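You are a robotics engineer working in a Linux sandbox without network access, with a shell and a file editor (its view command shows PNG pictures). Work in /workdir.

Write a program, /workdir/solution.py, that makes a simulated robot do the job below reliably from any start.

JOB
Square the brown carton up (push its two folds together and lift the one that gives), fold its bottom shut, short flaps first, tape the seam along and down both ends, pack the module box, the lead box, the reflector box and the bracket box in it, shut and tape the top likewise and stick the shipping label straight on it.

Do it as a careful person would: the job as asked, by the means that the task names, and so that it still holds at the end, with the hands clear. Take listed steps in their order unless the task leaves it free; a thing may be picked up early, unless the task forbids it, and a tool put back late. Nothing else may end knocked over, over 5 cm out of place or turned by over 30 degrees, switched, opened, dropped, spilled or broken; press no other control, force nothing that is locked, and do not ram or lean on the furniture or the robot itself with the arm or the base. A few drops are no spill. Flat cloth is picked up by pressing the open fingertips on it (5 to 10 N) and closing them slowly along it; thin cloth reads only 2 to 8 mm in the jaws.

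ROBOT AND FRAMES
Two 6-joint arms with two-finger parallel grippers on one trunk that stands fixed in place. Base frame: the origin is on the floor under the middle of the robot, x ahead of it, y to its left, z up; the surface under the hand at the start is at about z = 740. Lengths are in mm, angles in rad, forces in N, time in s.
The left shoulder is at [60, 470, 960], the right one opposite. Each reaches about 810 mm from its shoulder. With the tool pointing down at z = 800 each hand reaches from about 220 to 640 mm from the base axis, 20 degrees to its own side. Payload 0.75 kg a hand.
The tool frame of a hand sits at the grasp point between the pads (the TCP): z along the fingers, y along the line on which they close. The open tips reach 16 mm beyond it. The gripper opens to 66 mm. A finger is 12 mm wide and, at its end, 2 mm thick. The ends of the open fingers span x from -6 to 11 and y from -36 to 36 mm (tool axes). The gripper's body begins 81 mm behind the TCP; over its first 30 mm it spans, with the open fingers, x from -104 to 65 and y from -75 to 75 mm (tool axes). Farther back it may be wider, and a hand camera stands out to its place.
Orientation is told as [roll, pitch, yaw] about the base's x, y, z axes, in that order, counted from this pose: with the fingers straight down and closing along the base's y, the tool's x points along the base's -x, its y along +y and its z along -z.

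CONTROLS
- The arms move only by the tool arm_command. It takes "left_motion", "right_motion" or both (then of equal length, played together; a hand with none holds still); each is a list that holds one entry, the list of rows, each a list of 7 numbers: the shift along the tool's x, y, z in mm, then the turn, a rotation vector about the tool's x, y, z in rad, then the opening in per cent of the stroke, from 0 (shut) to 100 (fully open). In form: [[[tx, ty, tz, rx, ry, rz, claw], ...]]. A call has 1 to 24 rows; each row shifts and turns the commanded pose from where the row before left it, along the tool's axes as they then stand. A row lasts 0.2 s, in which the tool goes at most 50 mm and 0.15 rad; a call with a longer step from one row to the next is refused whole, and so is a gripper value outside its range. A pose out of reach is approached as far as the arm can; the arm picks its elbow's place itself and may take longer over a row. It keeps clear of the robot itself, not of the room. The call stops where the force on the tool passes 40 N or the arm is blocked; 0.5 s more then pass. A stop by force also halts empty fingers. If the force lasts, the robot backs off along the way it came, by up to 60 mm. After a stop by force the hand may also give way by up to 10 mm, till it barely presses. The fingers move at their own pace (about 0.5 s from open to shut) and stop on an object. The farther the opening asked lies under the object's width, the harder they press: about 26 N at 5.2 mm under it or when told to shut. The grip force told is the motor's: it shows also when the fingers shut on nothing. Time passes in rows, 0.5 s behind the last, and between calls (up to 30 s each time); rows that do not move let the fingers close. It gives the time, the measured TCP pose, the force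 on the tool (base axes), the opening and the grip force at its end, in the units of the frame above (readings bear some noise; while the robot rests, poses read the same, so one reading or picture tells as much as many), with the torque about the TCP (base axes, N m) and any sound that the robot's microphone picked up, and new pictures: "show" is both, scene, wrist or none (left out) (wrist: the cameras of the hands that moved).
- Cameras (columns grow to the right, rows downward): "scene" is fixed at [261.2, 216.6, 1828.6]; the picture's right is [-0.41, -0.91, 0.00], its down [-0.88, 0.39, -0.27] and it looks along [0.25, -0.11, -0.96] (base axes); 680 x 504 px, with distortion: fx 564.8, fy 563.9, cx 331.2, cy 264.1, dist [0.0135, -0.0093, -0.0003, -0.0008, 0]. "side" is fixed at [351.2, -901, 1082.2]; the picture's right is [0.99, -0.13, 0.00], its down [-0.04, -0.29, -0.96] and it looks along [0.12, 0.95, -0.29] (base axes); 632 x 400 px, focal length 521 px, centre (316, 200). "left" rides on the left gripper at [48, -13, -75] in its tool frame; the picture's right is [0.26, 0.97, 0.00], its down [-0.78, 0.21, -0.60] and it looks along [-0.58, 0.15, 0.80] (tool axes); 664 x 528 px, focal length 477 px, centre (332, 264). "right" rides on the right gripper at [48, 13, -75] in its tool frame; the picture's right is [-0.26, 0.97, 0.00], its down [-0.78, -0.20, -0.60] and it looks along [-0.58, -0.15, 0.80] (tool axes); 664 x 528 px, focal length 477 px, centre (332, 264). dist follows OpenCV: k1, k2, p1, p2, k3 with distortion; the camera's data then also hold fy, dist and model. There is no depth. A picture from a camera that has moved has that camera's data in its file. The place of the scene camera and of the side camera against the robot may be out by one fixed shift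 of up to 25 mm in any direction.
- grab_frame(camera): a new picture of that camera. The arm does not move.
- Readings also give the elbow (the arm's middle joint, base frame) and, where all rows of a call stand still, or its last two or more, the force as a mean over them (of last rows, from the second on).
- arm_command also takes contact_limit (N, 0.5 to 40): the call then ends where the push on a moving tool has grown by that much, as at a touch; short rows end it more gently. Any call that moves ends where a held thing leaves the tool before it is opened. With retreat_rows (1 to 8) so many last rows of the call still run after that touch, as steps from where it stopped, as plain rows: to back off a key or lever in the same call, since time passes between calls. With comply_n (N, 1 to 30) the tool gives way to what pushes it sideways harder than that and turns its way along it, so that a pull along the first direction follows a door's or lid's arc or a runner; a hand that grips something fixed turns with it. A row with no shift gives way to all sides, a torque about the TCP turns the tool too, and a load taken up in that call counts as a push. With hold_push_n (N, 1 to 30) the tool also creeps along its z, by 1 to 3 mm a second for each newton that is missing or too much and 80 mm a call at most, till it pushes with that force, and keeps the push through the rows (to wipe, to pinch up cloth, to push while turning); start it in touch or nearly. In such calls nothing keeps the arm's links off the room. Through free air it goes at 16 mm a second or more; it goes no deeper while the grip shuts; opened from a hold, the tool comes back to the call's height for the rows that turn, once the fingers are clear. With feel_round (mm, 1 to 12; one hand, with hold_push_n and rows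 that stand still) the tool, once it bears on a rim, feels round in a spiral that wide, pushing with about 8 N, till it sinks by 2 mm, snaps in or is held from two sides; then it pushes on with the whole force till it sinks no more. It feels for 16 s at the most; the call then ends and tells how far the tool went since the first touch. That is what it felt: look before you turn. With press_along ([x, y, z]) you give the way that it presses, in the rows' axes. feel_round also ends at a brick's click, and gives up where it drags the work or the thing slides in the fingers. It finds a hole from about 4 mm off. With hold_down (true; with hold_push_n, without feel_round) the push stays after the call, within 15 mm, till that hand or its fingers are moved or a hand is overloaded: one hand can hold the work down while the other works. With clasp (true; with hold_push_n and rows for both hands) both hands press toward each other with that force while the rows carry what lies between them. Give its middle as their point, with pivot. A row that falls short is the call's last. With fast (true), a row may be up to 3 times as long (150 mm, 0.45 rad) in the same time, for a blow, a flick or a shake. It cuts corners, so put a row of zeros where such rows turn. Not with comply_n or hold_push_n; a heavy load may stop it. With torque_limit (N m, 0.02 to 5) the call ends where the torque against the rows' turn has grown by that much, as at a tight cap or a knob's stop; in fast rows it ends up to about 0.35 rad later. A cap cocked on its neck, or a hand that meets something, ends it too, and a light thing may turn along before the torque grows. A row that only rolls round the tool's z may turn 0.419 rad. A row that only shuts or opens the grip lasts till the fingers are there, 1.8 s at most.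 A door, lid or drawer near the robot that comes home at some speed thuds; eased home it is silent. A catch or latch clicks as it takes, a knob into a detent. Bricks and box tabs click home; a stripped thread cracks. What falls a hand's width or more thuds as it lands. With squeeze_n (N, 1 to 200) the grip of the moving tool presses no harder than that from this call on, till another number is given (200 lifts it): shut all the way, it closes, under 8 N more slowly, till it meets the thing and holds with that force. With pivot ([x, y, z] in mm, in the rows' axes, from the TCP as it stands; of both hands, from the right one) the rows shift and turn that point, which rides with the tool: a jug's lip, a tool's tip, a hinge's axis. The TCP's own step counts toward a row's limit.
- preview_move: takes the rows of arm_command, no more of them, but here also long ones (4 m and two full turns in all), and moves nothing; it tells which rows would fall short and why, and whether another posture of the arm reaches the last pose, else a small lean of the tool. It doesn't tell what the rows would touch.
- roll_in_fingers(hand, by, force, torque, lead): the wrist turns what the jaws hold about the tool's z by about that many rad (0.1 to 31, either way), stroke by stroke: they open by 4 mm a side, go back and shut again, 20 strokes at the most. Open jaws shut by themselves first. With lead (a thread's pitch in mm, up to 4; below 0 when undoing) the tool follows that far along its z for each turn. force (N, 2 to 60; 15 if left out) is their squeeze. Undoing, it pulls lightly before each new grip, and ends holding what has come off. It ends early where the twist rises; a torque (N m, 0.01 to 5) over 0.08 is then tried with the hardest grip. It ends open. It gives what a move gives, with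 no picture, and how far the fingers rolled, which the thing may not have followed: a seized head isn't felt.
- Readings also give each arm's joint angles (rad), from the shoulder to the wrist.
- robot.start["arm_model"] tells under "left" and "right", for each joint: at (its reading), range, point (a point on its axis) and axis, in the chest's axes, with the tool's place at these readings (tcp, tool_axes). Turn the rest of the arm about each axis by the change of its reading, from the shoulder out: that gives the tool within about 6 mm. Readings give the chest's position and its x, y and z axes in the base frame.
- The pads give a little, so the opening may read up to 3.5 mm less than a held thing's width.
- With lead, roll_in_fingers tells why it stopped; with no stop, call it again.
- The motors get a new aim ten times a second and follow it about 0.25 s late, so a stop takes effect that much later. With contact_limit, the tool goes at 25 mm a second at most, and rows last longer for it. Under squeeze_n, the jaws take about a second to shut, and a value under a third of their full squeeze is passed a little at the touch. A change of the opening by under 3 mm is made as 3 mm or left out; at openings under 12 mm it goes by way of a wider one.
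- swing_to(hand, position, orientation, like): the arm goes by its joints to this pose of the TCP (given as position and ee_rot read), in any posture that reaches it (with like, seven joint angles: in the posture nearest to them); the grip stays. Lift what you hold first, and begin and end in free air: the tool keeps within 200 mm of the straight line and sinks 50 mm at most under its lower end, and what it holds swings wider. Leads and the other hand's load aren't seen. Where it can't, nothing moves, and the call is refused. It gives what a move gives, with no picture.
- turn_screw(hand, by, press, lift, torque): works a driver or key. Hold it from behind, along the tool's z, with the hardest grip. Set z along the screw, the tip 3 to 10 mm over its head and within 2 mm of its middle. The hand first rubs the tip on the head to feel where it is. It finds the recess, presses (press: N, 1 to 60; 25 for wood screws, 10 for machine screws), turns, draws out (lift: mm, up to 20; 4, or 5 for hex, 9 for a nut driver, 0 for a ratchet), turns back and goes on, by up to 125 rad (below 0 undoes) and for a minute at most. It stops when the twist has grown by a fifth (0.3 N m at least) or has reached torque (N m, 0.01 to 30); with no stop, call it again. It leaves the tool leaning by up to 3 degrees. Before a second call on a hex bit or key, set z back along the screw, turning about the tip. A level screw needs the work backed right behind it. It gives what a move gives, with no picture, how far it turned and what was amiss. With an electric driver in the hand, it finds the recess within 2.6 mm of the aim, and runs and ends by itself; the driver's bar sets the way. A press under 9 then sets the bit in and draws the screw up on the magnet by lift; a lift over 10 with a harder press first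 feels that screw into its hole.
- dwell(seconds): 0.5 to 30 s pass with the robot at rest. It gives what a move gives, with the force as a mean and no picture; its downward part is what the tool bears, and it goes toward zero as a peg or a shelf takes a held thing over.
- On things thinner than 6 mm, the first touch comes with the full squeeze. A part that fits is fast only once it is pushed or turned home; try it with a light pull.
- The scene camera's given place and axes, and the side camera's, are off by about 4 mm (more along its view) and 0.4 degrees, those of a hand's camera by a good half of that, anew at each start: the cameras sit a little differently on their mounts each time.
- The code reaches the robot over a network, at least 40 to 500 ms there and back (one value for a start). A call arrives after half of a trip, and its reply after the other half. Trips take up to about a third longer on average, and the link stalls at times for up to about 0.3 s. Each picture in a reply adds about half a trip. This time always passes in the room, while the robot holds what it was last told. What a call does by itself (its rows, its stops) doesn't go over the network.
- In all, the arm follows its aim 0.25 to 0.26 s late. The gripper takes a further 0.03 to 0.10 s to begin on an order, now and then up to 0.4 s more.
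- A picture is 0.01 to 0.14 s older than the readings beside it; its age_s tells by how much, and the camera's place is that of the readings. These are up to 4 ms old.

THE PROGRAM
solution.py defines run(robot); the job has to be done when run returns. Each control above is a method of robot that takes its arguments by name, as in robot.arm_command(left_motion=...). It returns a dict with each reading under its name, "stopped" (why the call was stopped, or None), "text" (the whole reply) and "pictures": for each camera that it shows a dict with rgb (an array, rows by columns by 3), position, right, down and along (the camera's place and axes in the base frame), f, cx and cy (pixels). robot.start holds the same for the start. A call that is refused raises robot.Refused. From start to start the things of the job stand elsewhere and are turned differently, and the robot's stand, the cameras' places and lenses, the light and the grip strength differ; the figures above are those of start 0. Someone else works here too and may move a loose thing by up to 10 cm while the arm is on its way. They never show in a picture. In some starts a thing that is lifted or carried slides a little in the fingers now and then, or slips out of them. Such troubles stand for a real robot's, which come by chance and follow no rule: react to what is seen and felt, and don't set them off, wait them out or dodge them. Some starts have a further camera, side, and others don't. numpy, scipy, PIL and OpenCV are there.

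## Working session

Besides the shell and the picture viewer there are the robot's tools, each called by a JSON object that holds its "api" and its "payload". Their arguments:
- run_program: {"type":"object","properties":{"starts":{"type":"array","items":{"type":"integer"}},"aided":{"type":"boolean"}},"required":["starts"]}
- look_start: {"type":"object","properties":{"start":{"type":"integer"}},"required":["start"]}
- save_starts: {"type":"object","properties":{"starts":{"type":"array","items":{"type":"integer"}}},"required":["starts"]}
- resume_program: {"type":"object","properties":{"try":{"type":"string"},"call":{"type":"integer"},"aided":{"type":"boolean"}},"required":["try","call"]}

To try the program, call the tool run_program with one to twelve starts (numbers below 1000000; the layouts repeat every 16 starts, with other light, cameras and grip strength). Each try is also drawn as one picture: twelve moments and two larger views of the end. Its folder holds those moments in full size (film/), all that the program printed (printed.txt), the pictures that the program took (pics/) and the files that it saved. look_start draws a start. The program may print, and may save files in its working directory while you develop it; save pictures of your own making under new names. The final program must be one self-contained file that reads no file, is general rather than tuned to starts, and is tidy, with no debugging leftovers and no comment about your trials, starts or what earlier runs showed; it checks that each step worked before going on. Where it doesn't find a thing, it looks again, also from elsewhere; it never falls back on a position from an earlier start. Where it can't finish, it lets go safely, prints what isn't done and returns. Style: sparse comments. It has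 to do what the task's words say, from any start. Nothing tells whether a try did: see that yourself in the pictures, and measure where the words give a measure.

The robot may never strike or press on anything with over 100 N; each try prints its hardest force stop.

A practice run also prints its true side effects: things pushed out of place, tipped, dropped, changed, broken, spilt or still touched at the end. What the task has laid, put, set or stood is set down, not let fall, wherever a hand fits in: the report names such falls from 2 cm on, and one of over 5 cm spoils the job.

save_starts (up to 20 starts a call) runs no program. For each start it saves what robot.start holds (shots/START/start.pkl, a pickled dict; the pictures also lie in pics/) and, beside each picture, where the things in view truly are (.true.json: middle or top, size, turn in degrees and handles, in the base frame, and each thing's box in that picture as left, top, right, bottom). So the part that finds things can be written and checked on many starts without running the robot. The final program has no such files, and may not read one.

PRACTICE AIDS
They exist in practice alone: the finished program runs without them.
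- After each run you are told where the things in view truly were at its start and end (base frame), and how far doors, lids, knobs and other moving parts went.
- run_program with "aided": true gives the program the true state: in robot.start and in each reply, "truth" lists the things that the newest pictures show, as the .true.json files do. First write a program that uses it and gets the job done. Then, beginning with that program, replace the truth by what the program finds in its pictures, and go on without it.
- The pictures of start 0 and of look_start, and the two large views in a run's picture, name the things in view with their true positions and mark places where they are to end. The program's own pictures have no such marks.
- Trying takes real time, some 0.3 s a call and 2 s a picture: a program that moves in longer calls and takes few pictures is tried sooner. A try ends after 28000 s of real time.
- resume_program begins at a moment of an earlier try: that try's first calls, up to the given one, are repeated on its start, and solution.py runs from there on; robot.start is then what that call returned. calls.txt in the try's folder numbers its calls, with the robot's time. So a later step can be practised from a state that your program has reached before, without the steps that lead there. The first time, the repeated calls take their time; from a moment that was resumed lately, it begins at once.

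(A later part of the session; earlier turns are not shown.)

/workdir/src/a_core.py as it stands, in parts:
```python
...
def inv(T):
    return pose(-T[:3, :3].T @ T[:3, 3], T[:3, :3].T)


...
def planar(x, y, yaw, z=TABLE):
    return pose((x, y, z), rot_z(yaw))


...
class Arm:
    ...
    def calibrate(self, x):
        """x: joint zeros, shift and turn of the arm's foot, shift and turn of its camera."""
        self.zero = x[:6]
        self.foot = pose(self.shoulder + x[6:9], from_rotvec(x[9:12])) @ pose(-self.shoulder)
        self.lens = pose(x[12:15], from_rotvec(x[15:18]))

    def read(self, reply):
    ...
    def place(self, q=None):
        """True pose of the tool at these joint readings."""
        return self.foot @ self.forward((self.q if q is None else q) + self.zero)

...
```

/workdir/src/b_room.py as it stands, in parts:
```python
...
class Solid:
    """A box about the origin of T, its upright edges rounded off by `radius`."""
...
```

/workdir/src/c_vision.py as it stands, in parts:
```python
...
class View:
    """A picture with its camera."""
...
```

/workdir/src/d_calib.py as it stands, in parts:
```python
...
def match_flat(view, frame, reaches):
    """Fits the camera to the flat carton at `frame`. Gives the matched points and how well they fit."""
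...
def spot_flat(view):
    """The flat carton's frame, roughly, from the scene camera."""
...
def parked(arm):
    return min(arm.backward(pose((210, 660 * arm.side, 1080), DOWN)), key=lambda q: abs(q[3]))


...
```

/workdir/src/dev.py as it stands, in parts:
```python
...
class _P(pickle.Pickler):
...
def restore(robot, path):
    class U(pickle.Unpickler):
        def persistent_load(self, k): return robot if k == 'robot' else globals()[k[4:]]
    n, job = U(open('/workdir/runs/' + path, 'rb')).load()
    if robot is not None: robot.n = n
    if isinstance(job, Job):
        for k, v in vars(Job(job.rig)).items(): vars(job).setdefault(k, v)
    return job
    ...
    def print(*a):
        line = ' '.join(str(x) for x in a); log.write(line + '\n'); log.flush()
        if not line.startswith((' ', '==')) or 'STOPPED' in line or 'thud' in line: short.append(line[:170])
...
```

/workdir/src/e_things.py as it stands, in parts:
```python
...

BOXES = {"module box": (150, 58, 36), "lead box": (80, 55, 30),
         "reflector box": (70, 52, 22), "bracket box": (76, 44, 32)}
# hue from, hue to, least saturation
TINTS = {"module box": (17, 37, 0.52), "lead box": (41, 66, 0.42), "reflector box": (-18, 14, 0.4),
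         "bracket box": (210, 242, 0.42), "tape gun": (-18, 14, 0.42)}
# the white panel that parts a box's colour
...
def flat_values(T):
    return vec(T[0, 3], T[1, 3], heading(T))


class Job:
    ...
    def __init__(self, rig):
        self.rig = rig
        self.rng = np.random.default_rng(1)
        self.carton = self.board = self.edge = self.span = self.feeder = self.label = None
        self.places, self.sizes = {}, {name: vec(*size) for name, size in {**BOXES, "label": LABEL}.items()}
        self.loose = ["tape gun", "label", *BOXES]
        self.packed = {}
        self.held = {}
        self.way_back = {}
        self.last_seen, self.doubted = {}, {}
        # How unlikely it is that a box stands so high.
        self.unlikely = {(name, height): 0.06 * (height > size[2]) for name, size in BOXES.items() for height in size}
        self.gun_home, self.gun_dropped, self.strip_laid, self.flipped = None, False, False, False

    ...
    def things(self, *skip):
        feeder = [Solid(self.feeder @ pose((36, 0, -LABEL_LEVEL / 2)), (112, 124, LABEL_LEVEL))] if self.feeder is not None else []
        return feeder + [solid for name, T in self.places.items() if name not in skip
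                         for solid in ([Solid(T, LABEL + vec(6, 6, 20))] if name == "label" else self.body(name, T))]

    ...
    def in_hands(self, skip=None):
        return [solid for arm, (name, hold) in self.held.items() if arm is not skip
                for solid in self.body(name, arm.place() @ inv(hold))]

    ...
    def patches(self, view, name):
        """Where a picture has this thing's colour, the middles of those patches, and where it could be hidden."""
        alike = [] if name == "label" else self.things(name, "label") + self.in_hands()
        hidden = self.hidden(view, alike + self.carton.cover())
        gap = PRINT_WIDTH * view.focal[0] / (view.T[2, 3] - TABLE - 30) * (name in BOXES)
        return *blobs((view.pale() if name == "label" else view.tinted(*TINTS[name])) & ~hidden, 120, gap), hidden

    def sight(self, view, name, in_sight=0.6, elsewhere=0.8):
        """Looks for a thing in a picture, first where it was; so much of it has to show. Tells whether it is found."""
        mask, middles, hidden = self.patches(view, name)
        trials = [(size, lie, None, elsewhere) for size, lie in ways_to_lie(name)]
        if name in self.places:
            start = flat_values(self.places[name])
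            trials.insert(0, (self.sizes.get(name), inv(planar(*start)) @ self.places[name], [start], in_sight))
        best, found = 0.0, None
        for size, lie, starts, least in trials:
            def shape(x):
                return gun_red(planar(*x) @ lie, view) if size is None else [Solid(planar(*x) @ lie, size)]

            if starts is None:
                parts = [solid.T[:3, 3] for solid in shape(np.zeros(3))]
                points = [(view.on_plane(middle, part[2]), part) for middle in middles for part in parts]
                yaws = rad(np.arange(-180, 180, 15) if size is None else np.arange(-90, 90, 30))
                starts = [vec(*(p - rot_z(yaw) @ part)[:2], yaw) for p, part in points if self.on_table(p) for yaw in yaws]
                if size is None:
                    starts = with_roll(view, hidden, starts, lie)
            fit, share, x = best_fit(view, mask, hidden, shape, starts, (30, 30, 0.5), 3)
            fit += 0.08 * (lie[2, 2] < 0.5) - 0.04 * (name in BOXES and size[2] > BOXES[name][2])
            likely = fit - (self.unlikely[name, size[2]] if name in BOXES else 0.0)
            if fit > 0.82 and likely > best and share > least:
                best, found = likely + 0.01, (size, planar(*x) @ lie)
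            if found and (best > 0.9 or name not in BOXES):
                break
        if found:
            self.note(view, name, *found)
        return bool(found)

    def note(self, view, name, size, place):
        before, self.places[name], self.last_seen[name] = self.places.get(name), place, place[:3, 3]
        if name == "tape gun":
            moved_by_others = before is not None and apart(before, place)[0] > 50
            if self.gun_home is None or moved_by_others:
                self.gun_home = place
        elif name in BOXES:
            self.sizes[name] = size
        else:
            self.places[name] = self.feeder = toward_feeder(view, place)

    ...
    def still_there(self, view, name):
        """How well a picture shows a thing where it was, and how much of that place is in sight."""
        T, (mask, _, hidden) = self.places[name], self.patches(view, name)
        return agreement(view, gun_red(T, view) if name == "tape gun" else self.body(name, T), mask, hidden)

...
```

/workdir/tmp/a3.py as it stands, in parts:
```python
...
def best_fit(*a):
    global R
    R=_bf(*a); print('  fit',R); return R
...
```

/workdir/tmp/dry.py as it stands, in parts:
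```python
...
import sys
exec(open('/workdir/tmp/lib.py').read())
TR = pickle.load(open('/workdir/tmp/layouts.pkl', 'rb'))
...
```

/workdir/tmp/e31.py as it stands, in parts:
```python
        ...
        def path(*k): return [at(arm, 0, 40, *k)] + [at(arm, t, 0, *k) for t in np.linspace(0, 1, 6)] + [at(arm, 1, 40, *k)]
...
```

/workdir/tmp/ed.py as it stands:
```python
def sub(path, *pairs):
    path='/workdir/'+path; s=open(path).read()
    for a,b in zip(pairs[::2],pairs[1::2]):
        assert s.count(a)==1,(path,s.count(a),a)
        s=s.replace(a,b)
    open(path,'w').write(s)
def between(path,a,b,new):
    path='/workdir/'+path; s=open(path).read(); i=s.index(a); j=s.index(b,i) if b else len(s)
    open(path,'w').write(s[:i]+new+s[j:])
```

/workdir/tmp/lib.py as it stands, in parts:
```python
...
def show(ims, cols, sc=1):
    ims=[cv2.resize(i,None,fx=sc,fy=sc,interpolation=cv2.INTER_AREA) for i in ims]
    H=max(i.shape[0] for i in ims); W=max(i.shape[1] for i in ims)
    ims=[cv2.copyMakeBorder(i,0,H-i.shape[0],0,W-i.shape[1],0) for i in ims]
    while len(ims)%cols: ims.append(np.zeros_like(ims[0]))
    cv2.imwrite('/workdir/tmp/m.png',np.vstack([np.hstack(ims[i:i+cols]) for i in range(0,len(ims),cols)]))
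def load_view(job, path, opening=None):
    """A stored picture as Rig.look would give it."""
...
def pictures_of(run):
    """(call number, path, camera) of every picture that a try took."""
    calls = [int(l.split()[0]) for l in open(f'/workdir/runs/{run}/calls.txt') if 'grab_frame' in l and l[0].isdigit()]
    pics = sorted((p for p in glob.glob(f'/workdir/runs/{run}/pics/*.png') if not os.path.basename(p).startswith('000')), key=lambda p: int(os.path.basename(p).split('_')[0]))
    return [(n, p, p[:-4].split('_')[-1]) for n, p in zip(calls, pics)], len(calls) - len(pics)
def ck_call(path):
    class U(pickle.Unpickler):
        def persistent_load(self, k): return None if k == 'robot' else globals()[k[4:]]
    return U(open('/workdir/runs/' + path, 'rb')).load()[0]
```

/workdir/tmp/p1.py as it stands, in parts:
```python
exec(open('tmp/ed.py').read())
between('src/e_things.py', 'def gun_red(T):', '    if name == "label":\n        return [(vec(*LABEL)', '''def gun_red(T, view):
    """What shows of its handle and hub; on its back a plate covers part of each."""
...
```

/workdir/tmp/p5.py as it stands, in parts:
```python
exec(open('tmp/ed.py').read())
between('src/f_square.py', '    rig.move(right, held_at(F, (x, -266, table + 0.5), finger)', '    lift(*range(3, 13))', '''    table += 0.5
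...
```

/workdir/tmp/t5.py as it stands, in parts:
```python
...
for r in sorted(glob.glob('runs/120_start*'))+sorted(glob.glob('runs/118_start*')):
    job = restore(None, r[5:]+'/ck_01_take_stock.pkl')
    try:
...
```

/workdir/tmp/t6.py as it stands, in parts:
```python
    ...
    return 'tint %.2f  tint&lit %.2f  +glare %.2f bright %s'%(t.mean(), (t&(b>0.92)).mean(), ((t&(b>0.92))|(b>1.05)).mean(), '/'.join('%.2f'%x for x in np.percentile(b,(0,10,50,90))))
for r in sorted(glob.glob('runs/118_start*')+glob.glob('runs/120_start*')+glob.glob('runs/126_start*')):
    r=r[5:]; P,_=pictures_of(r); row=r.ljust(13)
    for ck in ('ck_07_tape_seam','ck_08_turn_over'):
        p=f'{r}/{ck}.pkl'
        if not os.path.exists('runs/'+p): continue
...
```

View /workdir/tmp/m.png

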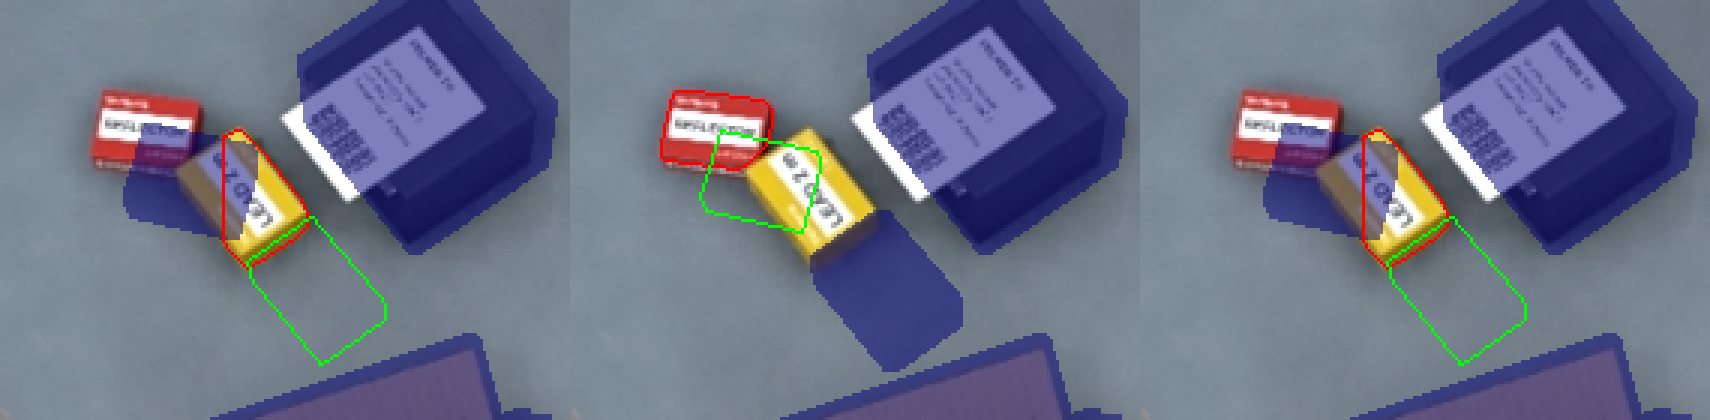

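```bash
cd /workdir && cat > tmp/t7.py <<'E'
exec(open('/workdir/tmp/lib.py').read())
import sys, multiprocessing as mp
runs=[r[5:] for r in sorted(glob.glob('runs/118_start*')+glob.glob('runs/120_start*')+glob.glob('runs/126_start*')+glob.glob('runs/127_start*'))]
SAT={'reflector box':(0.4,0.32,0.25,0.2),'lead box':(0.42,0.35,0.28,0.22),'module box':(0.52,0.47,0.42,0.38),'bracket box':(0.42,0.38,0.34,0.3)}
def one(r):
    out={}
    for ck in ('ck_01_take_stock','ck_08_turn_over'):
        p=f'{r}/{ck}.pkl'
        if not os.path.exists('runs/'+p): continue
        job=restore(None,p); n=ck_call(p); P,_=pictures_of(r)
        v=load_view(job,[q for k,q,c in P if k<=n and c=='scene'][-1])
        for name,sats in SAT.items():
            old=TINTS[name]; row=[]
            for s in sats:
                TINTS[name]=(*old[:2],s)
                mask,_,hidden=job.patches(v,name); T=job.places[name]; st=flat_values(T); lie=inv(planar(*st))@T
                fit,share,x=best_fit(v,mask,hidden,lambda x:[Solid(planar(*x)@lie,job.sizes[name])],[st],(30,30,0.5),1)
                row.append((fit,share,np.linalg.norm((x-st)[:2])))
            TINTS[name]=old
            if row[0][1]>0.8: out.setdefault(name,[]).append(row)
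    return out
with mp.Pool(6) as pool: res=pool.map(one,runs)
np.set_printoptions(precision=3)
for name,sats in SAT.items():
    A=np.array([row for o in res for row in o.get(name,[])])
    print(name,len(A))
    for k,s in enumerate(sats): print('  ',s,np.percentile(A[:,k,0],(0,5,25,50,90)),'shift',np.percentile(A[:,k,2],(50,95,100)))
E
nproc; python3 tmp/t7.py
```

```text
2
reflector box 93
   0.4 [0.836 0.883 0.909 0.94  0.957] shift [0.    0.154 0.531]
   0.32 [0.914 0.923 0.937 0.959 0.972] shift [0.289 0.771 1.902]
   0.25 [0.916 0.933 0.949 0.956 0.974] shift [0.373 1.115 2.456]
   0.2 [0.912 0.921 0.938 0.954 0.97 ] shift [0.422 1.243 2.343]
lead box 90
   0.42 [0.891 0.92  0.945 0.952 0.97 ] shift [0.    0.221 0.342]
   0.35 [0.923 0.933 0.95  0.962 0.975] shift [0.324 0.676 0.895]
   0.28 [0.911 0.929 0.948 0.958 0.976] shift [0.427 1.206 1.606]
   0.22 [0.904 0.916 0.936 0.95  0.971] shift [0.456 1.754 2.158]
module box 93
   0.52 [0.895 0.901 0.929 0.94  0.96 ] shift [0.    0.192 0.374]
   0.47 [0.914 0.923 0.95  0.959 0.973] shift [0.209 0.507 0.654]
   0.42 [0.929 0.947 0.963 0.969 0.979] shift [0.289 0.642 0.734]
   0.38 [0.946 0.954 0.964 0.974 0.981] shift [0.27  0.656 0.965]
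bracket box 93
   0.42 [0.84  0.906 0.935 0.951 0.966] shift [0.    0.259 0.568]
   0.38 [0.867 0.913 0.952 0.961 0.972] shift [0.267 0.653 0.906]
   0.34 [0.895 0.918 0.952 0.963 0.974] shift [0.343 0.835 1.519]
   0.3 [0.889 0.895 0.939 0.95  0.959] shift [0.358 1.121 1.862]
```

```bash
cd /workdir && cat > tmp/p.py <<'E'
exec(open('tmp/ed.py').read())
sub('src/e_things.py', """TINTS = {"module box": (17, 37, 0.52), "lead box": (41, 66, 0.42), "reflector box": (-18, 14, 0.4),
         "bracket box": (210, 242, 0.42),""", """TINTS = {"module box": (17, 37, 0.5), "lead box": (41, 66, 0.36), "reflector box": (-18, 14, 0.29),
         "bracket box": (210, 242, 0.38),""",
"self.last_seen, self.doubted = {}, {}", "self.last_seen, self.doubted, self.gone = {}, {}, set()",
"""self.things(name, "label") + self.in_hands()
        hidden""", """self.things(name, "label", *self.gone) + self.in_hands()
        hidden""",
"""            self.note(view, name, *found)
        return bool(found)
""", """            self.note(view, name, *found)
        elif name in self.places:
            fit, share = self.still_there(view, name)
            if fit < 0.5 and share > 0.6:
                self.gone.add(name)
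        return bool(found)
""", """        before, self.places[name], self.last_seen[name] = self.places.get(name), place, place[:3, 3]
""", """        before, self.places[name], self.last_seen[name] = self.places.get(name), place, place[:3, 3]
        self.gone.discard(name)
""")
E
python3 tmp/p.py; cat > tmp/t7.py <<'E'
exec(open('/workdir/tmp/lib.py').read())
job = restore(None, '127_start136/ck_failed.pkl')
for a in job.rig.arms: a.aim = parked(a); a.joints = parked(a)
v = load_view(job, '127_start136/pics/523_scene.png')
for name in ('lead box','reflector box','lead box'):
    print(name, job.sight(v,name), job.sizes[name], flat_values(job.places[name]), job.gone)
E
python3 tmp/t7.py; for s in 145 146; do grep -n "lies otherwise" -B3 -A3 runs/127_start$s/log.txt | cut -c1-200; done; grep -n "held thing" -B8 -A14 runs/127_start122/log.txt | cut -c1-200; head -8 runs/127_start142/log.txt | cut -c1-200; grep -n "held thing" -B3 -A3 runs/127_start138/log.txt runs/127_start146/log.txt | cut -c1-220
```

```text
lead box False [80. 55. 30.] [506.2 117.6   1.6] {'lead box'}
reflector box True [70. 52. 22.] [480.4 288.7  -0.8] {'lead box'}
lead box True [80. 55. 30.] [504.9 203.5   1.6] set()
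81-  glance [416] | true [390.  39. 792.] az -11 axis [  0   0 100] th 87 bt=-58 fb=90 ft=-58 lb=90
82-== ck_11_shove_module: call 419 t 930 cpu 35
83-  survey [423] [384.  39.] az -10 103 th 90 short 0 long -57 | true [([378.0, -37.0, 792.0], 169.0, 90)]
84:pack: the lead box lies otherwise than it did
85-    misses left [ 0.8  0.2 -0.4] F [-9.9, -2.6, 2.9] w 65.8 right [-3.8  2.2  0.8] F [0.5, -0.3, -0.4] w 0.0
86-  survey [431] [384.  39.] az -10 103 th 90 short 0 long -57 | true [([378.0, -37.0, 792.0], 169.0, 90)]
87-  glance [445] | true [390.  39. 792.] az -11 axis [  0   0 100] th 87 bb=90 bt=-58 fb=90 ft=-58
84-  glance [433] | true [405.  35. 792.] az -17 axis [  0   0 100] th 87 bt=-58 fb=90 ft=-59 lb=90
85-== ck_11_shove_module: call 436 t 1007 cpu 31
86-  survey [440] [409.  33.] az -16 103 th 90 short 0 long -57 | true [([386.0, -39.0, 792.0], 163.0, 90)]
87:pack: the lead box lies otherwise than it did
88-    misses left [-0.3 -0.  -0.1] F [2.3, -0.1, 4.1] w 66.0 right [-4.1  2.5  0.4] F [1.1, -1.5, -0.9] w 0.0
89-  survey [447] [409.  33.] az -16 103 th 90 short 0 long -57 | true [([386.0, -39.0, 792.0], 163.0, 90)] lead box [367.3 273.2 -69.8]
90-  glance [463] | true [405.  36. 792.] az -17 axis [  0   0 100] th 87 bb=90 bt=-58 fb=90 ft=-59
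63-   #297 arm_command: heard: rip, rip, rip
64-   #308 arm_command: heard: rip, rip, rip
65-   #313 arm_command: heard: rip
66-   #314 arm_command: heard: rip
67-   #318 arm_command: heard: rip
68-   #319 arm_command: heard: rip
69-   #321 arm_command: heard: snap
70-   gun centre in nominal gun frame [ 5.3 -3.2 -3.9] w 21.8 tilt 105
71:   #330 arm_command: stopped in row 9 (right hand): the held thing left the tool; the commanded pose is now the measured one | STOPPED stopped in row 9 (right hand): the held thing left the tool; t
72:tape seam: stopped in row 9 (right hand): the held thing left the tool; the commanded pose is now the measured one
73-    misses left [2.1 1.1 5.6] F [-3.5, 1.9, -1.9] w 0.0 right [0. 0. 0.] F [-0.1, 0.0, 1.0] w 0.0
74-  survey [338] [384. -14.] az -30 177 th 90 short 88 long 92 | true [([342.0, -75.0, 866.0], -30.0, 90)] tape gun [ 473.7 -336.9  -34.8]
75-  glance [342] | true [383. -10. 866.] az -30 axis [   0    0 -100] th 87 bb=90 fb=90 lb=90 rb=90
76-  survey [351] [384. -14.] az -30 177 th 90 short 88 long 92 | true [([342.0, -75.0, 866.0], -30.0, 90)]
77-  survey [352] [384. -14.] az -30 177 th 90 short 88 long 92 | true [([342.0, -75.0, 866.0], -30.0, 90)]
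78-== ck_07_tape_seam: call 364 t 936 cpu 34
79-  survey [370] [384. -14.] az -30 177 th 90 short 88 long 90 | true [([342.0, -75.0, 866.0], -30.0, 90)]
80-  glance [378] | true [383. -10. 866.] az -30 axis [   0    0 -100] th 87 bb=90 fb=90 lb=90 rb=90
81-  survey [386] [402.  15.] az -11 177 th 90 short 88 long 90 | true [([382.0, -55.0, 866.0], -11.0, 90)]
82-  glance [396] | true [400.  20. 866.] az -11 axis [   0    0 -100] th 87 bb=90 fb=90 lb=90 rb=90
83-  survey [409] [406.  16.] az -10 177 th 90 short 88 long 90 | true [([395.0, -56.0, 792.0], 169.0, 90)]
84-== ck_08_turn_over: call 410 t 1029 cpu 37
85-  survey [411] [405.  15.] az -10 103 th 90 short 0 long 1 | true [([395.0, -56.0, 792.0], 169.0, 90)]
86-  glance [420] | true [405.  20. 792.] az -10 axis [  0   0 100] th 87 bb=90 fb=90
calibrate: the right camera saw too little of the carton
    misses left [-2.7 -2.7 -0.6] F [0.8, 1.7, 0.0] w 66.0 right [-0.   0.5  0.1] F [-3.3, -11.4, -1.4] w 66.0
== ck_00_calibrate: call 107 t 165 cpu 7
  survey [109] [440. 115.] az 0 lying th 2 short 0 long 0 | true [([439.0, 115.0, 742.0], -90.0, 0)] tape gun [ 520.1 -260.6    0.9] label [635.3 350.5 -23.1] module box [377.8 402.6 -98.1] lead box [
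== ck_01_take_stock: call 109 t 165 cpu 8
  survey [110] [440. 115.] az 1 lying th 0 short 0 long 0 | true [([439.0, 115.0, 742.0], -90.0, 0)]
  survey [111] [440. 115.] az 0 lying th 2 short 0 long 0 | true [([439.0, 115.0, 742.0], -90.0, 0)]
  glance [119] | true [439.  40. 747.] az -90 axis [100   0   0] th 2 
runs/127_start138/log.txt-37-   follow 16.5 0.9 [-0.2 -0.3  0.7] 15.5 0.1 [-0.5 -0.5 -0.3]
runs/127_start138/log.txt-38-   follow 15.8 7.3 [ 0.1  0.9 -1.2] 16.2 1.6 [ 0.8 -3.2 -0.2]
runs/127_start138/log.txt-39-   follow 20.5 2.8 [ 1.7  1.3 -0.5] 18.2 1.9 [ 0.4 -1.9  0.6]
runs/127_start138/log.txt:40:   #179 arm_command: stopped in row 3 (left hand): the held thing left the tool; the commanded pose is now the measured one | STOPPED stopped in row 3 (left hand): the held thing left the too
runs/127_start138/log.txt-41-   follow 20.1 1.3 [0. 0. 0.] 17.5 1.2 [0. 0. 0.]
runs/127_start138/log.txt-42-   follow 29.0 0.1 [ 1.9 -0.5  7.5] 28.1 0.7 [ 3.4 -0.3  5.3]
runs/127_start138/log.txt-43-   follow 33.0 0.6 [1.5 0.2 7.3] 32.3 1.3 [ 3.6 -0.5  9.3]
--
runs/127_start146/log.txt-34-   follow 15.6 0.7 [ 0.4 -0.1  0.7] 16.1 0.0 [-0.8 -0.2 -0.6]
runs/127_start146/log.txt-35-   follow 16.1 1.5 [2.  1.7 1.2] 16.4 1.4 [ 3.1 -3.4  1.3]
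runs/127_start146/log.txt-36-   follow 20.5 0.2 [1.8 0.3 0.6] 20.5 3.2 [ 0.7 -1.8  1.2]
runs/127_start146/log.txt:37:   #162 arm_command: stopped in row 3 (right hand): the held thing left the tool; the commanded pose is now the measured one | STOPPED stopped in row 3 (right hand): the held thing left the t
runs/127_start146/log.txt-38-   follow 20.0 0.3 [0. 0. 0.] 18.5 0.5 [0. 0. 0.]
runs/127_start146/log.txt-39-   follow 26.5 1.4 [ 2.1 -0.7  4. ] 28.1 0.4 [ 3.5 -1.   5.6]
runs/127_start146/log.txt-40-   follow 32.0 1.4 [2.5 0.3 5.1] 32.5 1.2 [ 5.2 -0.1 12.7]
```

```bash
cd /workdir && cat src/d_calib.py
```

```text
# ---------------------------------------------------------------- calibration on the flat carton

LENGTH, WIDTH, HEIGHT, FLAP = 220.0, 150.0, 101.0, 76.0
RIM_X = HEIGHT / 2 + FLAP
CARD = vec(170, 140, 103)
RIM, CREASE = 0, 1


def flat_outline():
    """Rims and creases of the flat carton, from the middle of the wall that it lies on."""
    segments = []
    for s in (1, -1):
        for a, b, kind in [((126.5, -250, 11.5), (126.5, -50, 11.5), RIM), ((126.5, -30, 3), (126.5, 100, 3), RIM),
                           ((120, 107.3, 5), (58, 107.3, 5), RIM), ((58, -257, 11.5), (120, -257, 11.5), RIM),
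                           ((42, 110, 6), (8, 110, 6), RIM), ((8, -260.4, 11.5), (42, -260.4, 11.5), RIM),
                           ((56, -40, 11), (116, -40, 11), CREASE), ((8, -40, 11), (40, -40, 11), CREASE),
                           ((50.5, -250, 12), (50.5, -50, 12), CREASE), ((47, -30, 11), (47, 100, 7), CREASE)]:
            a, b = vec(*a) * (s, 1, 1), vec(*b) * (s, 1, 1)
            segments.append((a, b, kind) if s > 0 else (b, a, kind))
    return outline(segments, 14)


FLAT = flat_outline()
FLAT_MIDDLE = vec(0, -75, 8)


def match_flat(view, frame, reaches):
    """Fits the camera to the flat carton at `frame`. Gives the matched points and how well they fit."""
    P, D, kinds = apply(frame, FLAT[0]), FLAT[1] @ frame[:3, :3].T, FLAT[2]
    warmth, brightness, hidden = view.warmth(), view.brightness(), np.float32(view.fingers())
    blur = np.clip(2.2 * view.focal[0] / np.linalg.norm(view.T[:3, 3] - frame[:3, 3]), 1.5, 3)

    def score(profile):
        rim = gaussian_filter1d(profile(warmth), 1.5, axis=1, order=1) / 0.02
        crease = gaussian_filter1d(profile(brightness), blur, axis=1, order=2) / 0.0008
        return np.where(kinds[:, None] == RIM, rim, crease)

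    x = np.zeros(6)
    for reach in reaches:
        ok, found, n = search(view, nudged(view.T, x), P, D, reach, score, hidden)
        ok &= (kinds == RIM) | (reach < 20)
        if ok.sum() < 20:
            return None
        fit = least_squares(lambda v: np.r_[((view.project(P[ok], nudged(view.T, v)) - found[ok]) * n[ok]).sum(1),
                                            v[:3] / (30 if reach < 20 else 8), v[3:] * 10],
                            x, loss="soft_l1", f_scale=max(1, reach / 10))
        x = fit.x
    good = np.abs(fit.fun[:-6]) < 1.5
    if good.sum() < 70 or good.mean() < 0.75:
        return None
    return FLAT[0][ok][good], found[ok][good], n[ok][good]


def spot_flat(view):
    """The flat carton's frame, roughly, from the scene camera."""
    cell = 4.0
    xs, ys = np.arange(60, 860, cell), np.arange(-560, 560, cell)
    rgb = view.flatten(pose((0, 0, TABLE + 8)), xs, ys)
    total = rgb.sum(2) + 1
    warm = (rgb[..., 0] - rgb[..., 2]) / total
    green = (rgb[..., 1] - rgb[..., 2]) / total
    card = ((warm > 0.11) & (warm < 0.36) & (green > 0.3 * warm) & (green < 0.75 * warm) & (total > 130))
    card = card.astype(np.float32)
    g = np.arange(-62, 63) * cell
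    best = (0, None)
    for yaw in rad(np.arange(-44, 45, 2)):
        u = np.abs(g[:, None] * np.cos(yaw) + g[None] * np.sin(yaw))
        v = np.abs(-g[:, None] * np.sin(yaw) + g[None] * np.cos(yaw))
        inner = (u < 126) & (v < 185)
        kernel = (inner * 2.0 - ((u < 146) & (v < 205))).astype(np.float32) / inner.sum()
        match = cv2.filter2D(card, -1, kernel, borderType=cv2.BORDER_CONSTANT)
        i, j = np.unravel_index(match.argmax(), match.shape)
        if match[i, j] > best[0]:
            best = (match[i, j], planar(xs[i], ys[j], yaw) @ pose((0, -FLAT_MIDDLE[1], 0)))
    return best[1] if best[0] > 0.55 else None


def aim_camera(arm, eye, target, spin):
    """The tool pose that puts the arm's camera at `eye`, looking at `target`."""
    along = unit(target - eye)
    right = unit(np.cross(vec(np.cos(spin), np.sin(spin), 0), along))
    return pose(eye, np.column_stack([right, np.cross(along, right), along])) @ inv(arm.mount)


def survey_postures(arm, frame, count, rng):
    """Postures that show the flat carton and differ as much as they can."""
    middle = apply(frame, FLAT_MIDDLE)
    found = []
    for _ in range(4000):
        eye = middle + (rng.uniform(-170, 70), arm.side * rng.uniform(-100, 290), rng.uniform(220, 400))
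        T = aim_camera(arm, eye, middle, rng.uniform(-np.pi, np.pi))
        if T[2, 3] < 900 or T[2, 2] > -0.45 or np.linalg.norm(eye - middle) < 310:
            continue
        body = apply(T, [(-104, 0, -110), (0, 0, -200), (0, 0, 0)])
        if body[:, 0].min() < 230 or body[:, 0].max() > middle[0] + 130:
            continue
        found += [q for q in arm.postures(T) if margin(q) > 0.2 and q[2] > 0.55 and abs(q[3]) < 1.45 and q[4] > 0.3]
    check(len(found) >= count, "the carton lies out of the hands' sight")
    found = np.array(found)
    scaled = (found - found.mean(0)) / found.std(0)
    chosen = [np.linalg.norm(scaled, axis=1).argmax()]
    while len(chosen) < count:
        chosen.append(np.linalg.norm(scaled[:, None] - scaled[chosen], axis=2).min(1).argmax())
    return sorted(found[chosen], key=lambda q: q[5])


def adjust(rig, scene, shots, frame):
    """Solves for both arms' errors, the scene camera's and the carton's place from all matches."""
    arm_spread = np.r_[rad([1.2, 1, 1, 3, 3, 4]), [5] * 3, rad([0.6] * 3), [2] * 3, rad([0.3] * 3)]
    spread = np.r_[arm_spread, arm_spread, [14] * 3, rad([0.45] * 3), 300, 300, 1]

    def unpack(v):
        x = v * spread
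        for k, arm in enumerate(rig.arms):
            arm.calibrate(x[18 * k:18 * k + 18])
        return x[36:42], nudged(frame, np.r_[x[42:44], 0, 0, 0, x[44]])

    def misses(v):
        error, placed = unpack(v)
        out = []
        for view, (P, found, n) in shots:
            arm = view.arm
            T = arm.place(view.q) @ arm.lens @ arm.mount if arm else nudged(scene, error)
            out.append(((view.project(apply(placed, P), T) - found) * n).sum(1))
        return out

    v = least_squares(lambda v: np.concatenate([0.4 * m for m in misses(v)] + [v]), np.zeros(len(spread)),
                      loss="soft_l1", f_scale=1.0, max_nfev=25).x
    spreads = [float(np.sqrt(np.mean(m ** 2))) for m in misses(v)]
    rig.scene_error, placed = unpack(v)
    return placed, spreads


def parked(arm):
    return min(arm.backward(pose((210, 660 * arm.side, 1080), DOWN)), key=lambda q: abs(q[3]))


def scene_of_flat(rig):
    """The scene picture with the arms aside, the flat carton's frame and its matched outline."""
    for arm in rig.arms:
        if np.abs(arm.aim - parked(arm)).max() > 0.05:
            check(rig.swing(arm, parked(arm)), f"the {arm.name} arm cannot swing aside")
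    view = rig.look()
    frame = spot_flat(view)
    match = frame is not None and match_flat(view, frame, (14, 8, 5, 4))
    check(match, "the flat carton is not in sight")
    return view, frame, match


def card_colour(view, match):
    hull = cv2.convexHull(np.int32(match[1]))
    inside = cv2.fillConvexPoly(np.zeros(view.rgb.shape[:2], np.uint8), hull, 1) > 0
    return np.median(view.rgb[inside & ~view.fingers()], axis=0)


def calibrate(job):
    """Calibrates arms, cameras and their colours on the flat carton."""
    rig = job.rig
    rig.scene_error = np.zeros(6)
    view, frame, match = scene_of_flat(rig)
    shots = [(view, match)]
    for arm in rig.arms:
        for q in survey_postures(arm, frame, 8, job.rng):
            if rig.swing(arm, q):
                rig.wait(0.5)
                view = rig.look(arm)
                match = match_flat(view, frame, (80, 50, 30, 16, 8, 6))
                shots += [(view, match)] * bool(match)
        check(sum(view.arm is arm for view, _ in shots) >= 5, f"the {arm.name} camera saw too little of the carton")
        check(apart(scene_of_flat(rig)[1], frame)[0] < 7, "the carton was moved")
    frame, spreads = adjust(rig, shots[0][0].T, shots, frame)
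    check(np.median(spreads) < 1.5 and max(spreads) < 4, "the cameras disagree")
    for name, arm in (("scene", None), ("left", rig.left), ("right", rig.right)):
        rig.white[name] = CARD / np.median([card_colour(*shot) for shot in shots if shot[0].arm is arm], axis=0)
    job.carton = Carton(frame, angle=2.0, lying=True)
```

```bash
cd /workdir && cat > tmp/t7.py <<'E'
exec(open('/workdir/tmp/lib.py').read())
P,_=pictures_of('127_start142')
L=[(k,p,c) for k,p,c in P if k<=107 and c=='right']
ims=[]
for k,p,c in L:
    im=cv2.imread(p); cv2.putText(im,f'{k} {p[-14:]}',(5,25),0,0.9,(0,255,255),2); ims.append(im)
show(ims,6,0.38)
E
python3 tmp/t7.py; grep -l "^calibrate" runs/1[012]*_start*/log.txt | wc -l; grep -h "^calibrate" runs/1[012]*_start*/log.txt | sort | uniq -c; ls -d runs/1[012]*_start* | wc -l
```

```text
6
      1 calibrate: the carton was moved
      4 calibrate: the left camera saw too little of the carton
      1 calibrate: the right camera saw too little of the carton
146
```

View /workdir/tmp/m.png

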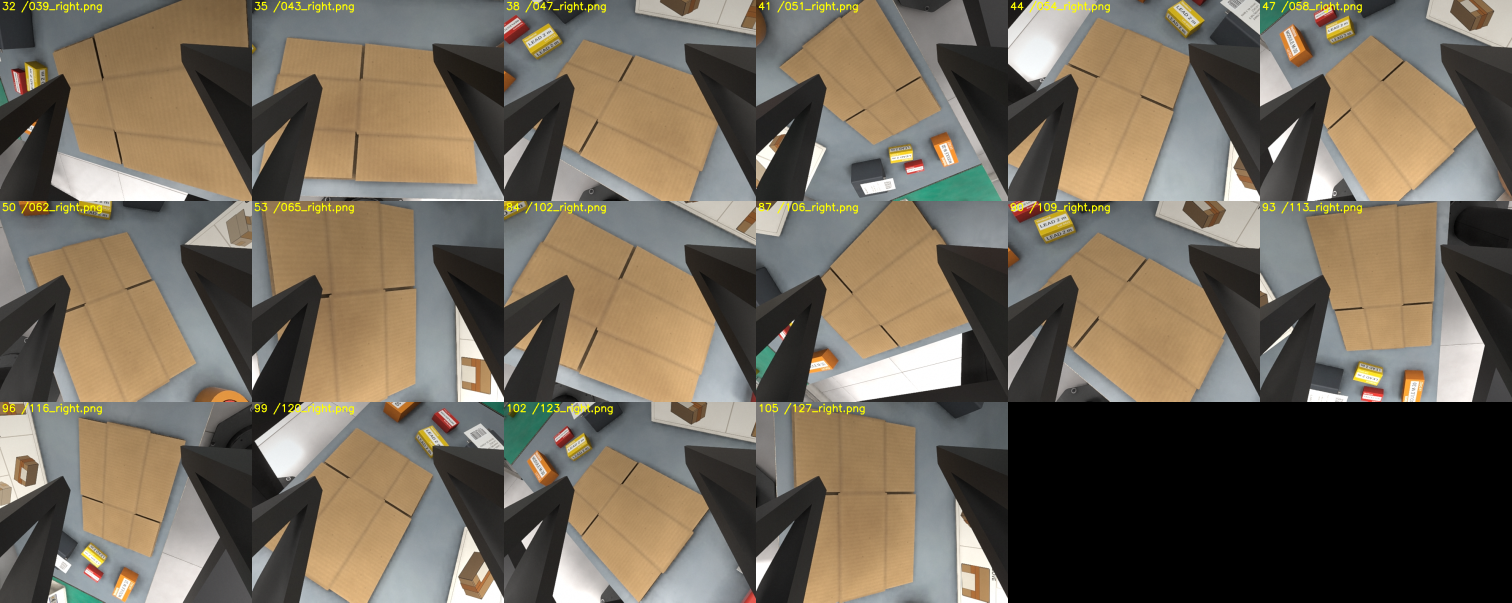

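```bash
cd /workdir && cat > tmp/t7.py <<'E'
exec(open('/workdir/tmp/lib.py').read())
src=open('/workdir/src/d_calib.py').read()
src=src[src.index('def match_flat'):src.index('def spot_flat')].replace("    if good.sum() < 70", "    STAT[:] = [good.sum(), good.mean(), *x[:3], *np.degrees(x[3:])]\n    if good.sum() < 70")
STAT=[]; exec(src)
for run,last in (('127_start142',107),):
    job = restore(None, f'{run}/ck_00_calibrate.pkl')
    for a in job.rig.arms: a.calibrate(np.zeros(18))
    job.rig.white={k:None for k in job.rig.white}; job.rig.scene_error=np.zeros(6)
    P,_=pictures_of(run)
    frame=spot_flat(load_view(job,P[0][1]))
    from PIL import Image
    for k,p,c in P:
        if k<=last and c!='scene':
            pic=json.load(open(p[:-4]+'.json')); pic['rgb']=np.asarray(Image.open(p).convert('RGB'))
            arm=getattr(job.rig,c); v=View(pic,None,arm); v.opening=66
            STAT[:]=[]; m=match_flat(v,frame,(80,50,30,16,8,6)); print(k,c,bool(m),np.round(STAT,2).tolist())
E
python3 tmp/t7.py; grep -n "def look" -A22 src/a_core.py src/b_room.py | head -40
```

```text
6 left True [125.0, 0.98, 17.09, 9.8, -2.48, 0.45, -0.46, -1.17]
9 left True [89.0, 0.9, 11.35, 13.6, -4.83, 0.5, 0.0, -1.42]
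12 left True [86.0, 0.96, 15.7, 11.45, -4.9, 0.79, 0.93, -1.31]
15 left True [132.0, 1.0, 17.53, 13.67, -4.91, -0.67, -0.71, -0.54]
18 left True [87.0, 0.91, 11.97, 14.41, -5.73, 0.29, -0.93, -0.52]
21 left True [90.0, 0.95, 10.73, 15.35, -4.97, -0.47, -0.93, -0.9]
24 left True [117.0, 0.94, 14.05, 11.22, -0.95, 1.22, -0.67, -0.24]
27 left True [133.0, 0.97, 10.97, 15.96, -5.19, -0.01, -0.69, -1.3]
32 right False [35.0, 0.69, 65.69, 28.11, -46.53, -2.86, 9.94, 5.31]
35 right True [99.0, 0.95, 13.17, 21.33, 2.29, -5.28, 0.11, 4.03]
38 right False [32.0, 0.76, -99.46, 21.86, -112.08, -8.06, -25.62, 2.32]
41 right True [136.0, 1.0, 15.76, 18.63, -0.4, 0.19, -1.19, 6.71]
44 right False [27.0, 0.57, 127.14, -2.93, -92.74, 2.84, 15.45, 1.65]
47 right False [33.0, 0.65, 145.27, 26.91, -58.12, -3.4, 16.28, 3.16]
50 right True [120.0, 0.98, 8.32, 20.04, -0.03, -3.4, -5.4, 3.97]
53 right True [89.0, 0.91, 10.33, 19.33, 1.5, -3.35, -3.4, 5.3]
58 left True [114.0, 0.97, 15.74, 11.07, -2.54, 0.16, -0.79, -1.23]
61 left True [100.0, 0.93, 11.17, 13.43, -5.12, 0.54, -0.06, -1.42]
64 left True [89.0, 0.96, 18.51, 11.29, -4.24, 0.42, 1.05, -1.56]
67 left True [144.0, 0.97, 17.83, 13.3, -3.55, -0.32, -0.0, -1.58]
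70 left True [136.0, 1.0, 16.39, 13.35, -5.29, -0.49, -0.87, -0.3]
73 left True [90.0, 0.94, 16.92, 15.4, -5.27, -0.73, -0.12, -0.81]
76 left True [119.0, 0.94, 14.57, 11.19, -0.97, 1.29, -0.54, -0.24]
79 left True [113.0, 0.97, 11.47, 14.7, -4.71, 0.06, -0.51, -1.31]
84 right True [105.0, 0.96, 11.27, 22.07, 0.85, -5.13, -1.21, 4.38]
87 right True [109.0, 1.0, 15.28, 23.7, 1.8, -2.86, -1.85, 6.52]
90 right True [103.0, 0.97, 9.85, 23.33, 1.82, -5.0, -3.91, 3.62]
93 right False [37.0, 0.63, 208.07, 27.25, -58.95, 0.09, 28.23, 6.19]
96 right True [144.0, 1.0, 15.78, 22.94, 2.42, -3.0, -0.41, 6.36]
99 right False [23.0, 0.57, 145.66, -19.58, -173.06, 8.78, 21.86, 0.88]
102 right True [123.0, 0.99, 9.09, 25.11, 2.19, -4.52, -5.41, 3.25]
105 right True [119.0, 0.98, 9.83, 17.26, 0.22, -2.44, -4.19, 5.33]
src/a_core.py:368:    def look(self, arm=None):
src/a_core.py-369-        """A picture from an arm's camera or, with no arm, from the scene camera."""
src/a_core.py-370-        name = arm.name if arm else "scene"
src/a_core.py-371-        picture = self.call("grab_frame", camera=name)["pictures"][name]
src/a_core.py-372-        view = View(picture, self.white.get(name), arm)
src/a_core.py-373-        if arm:
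src/a_core.py-374-            view.q = arm.solve(arm.foot @ view.T @ inv(arm.mount), arm.q)
src/a_core.py-375-            view.q = arm.q if view.q is None else view.q + arm.zero
src/a_core.py-376-            view.T = arm.place(view.q) @ arm.lens @ arm.mount
src/a_core.py-377-        else:
src/a_core.py-378-            view.T = nudged(view.T, self.scene_error)
src/a_core.py-379-        return view
```

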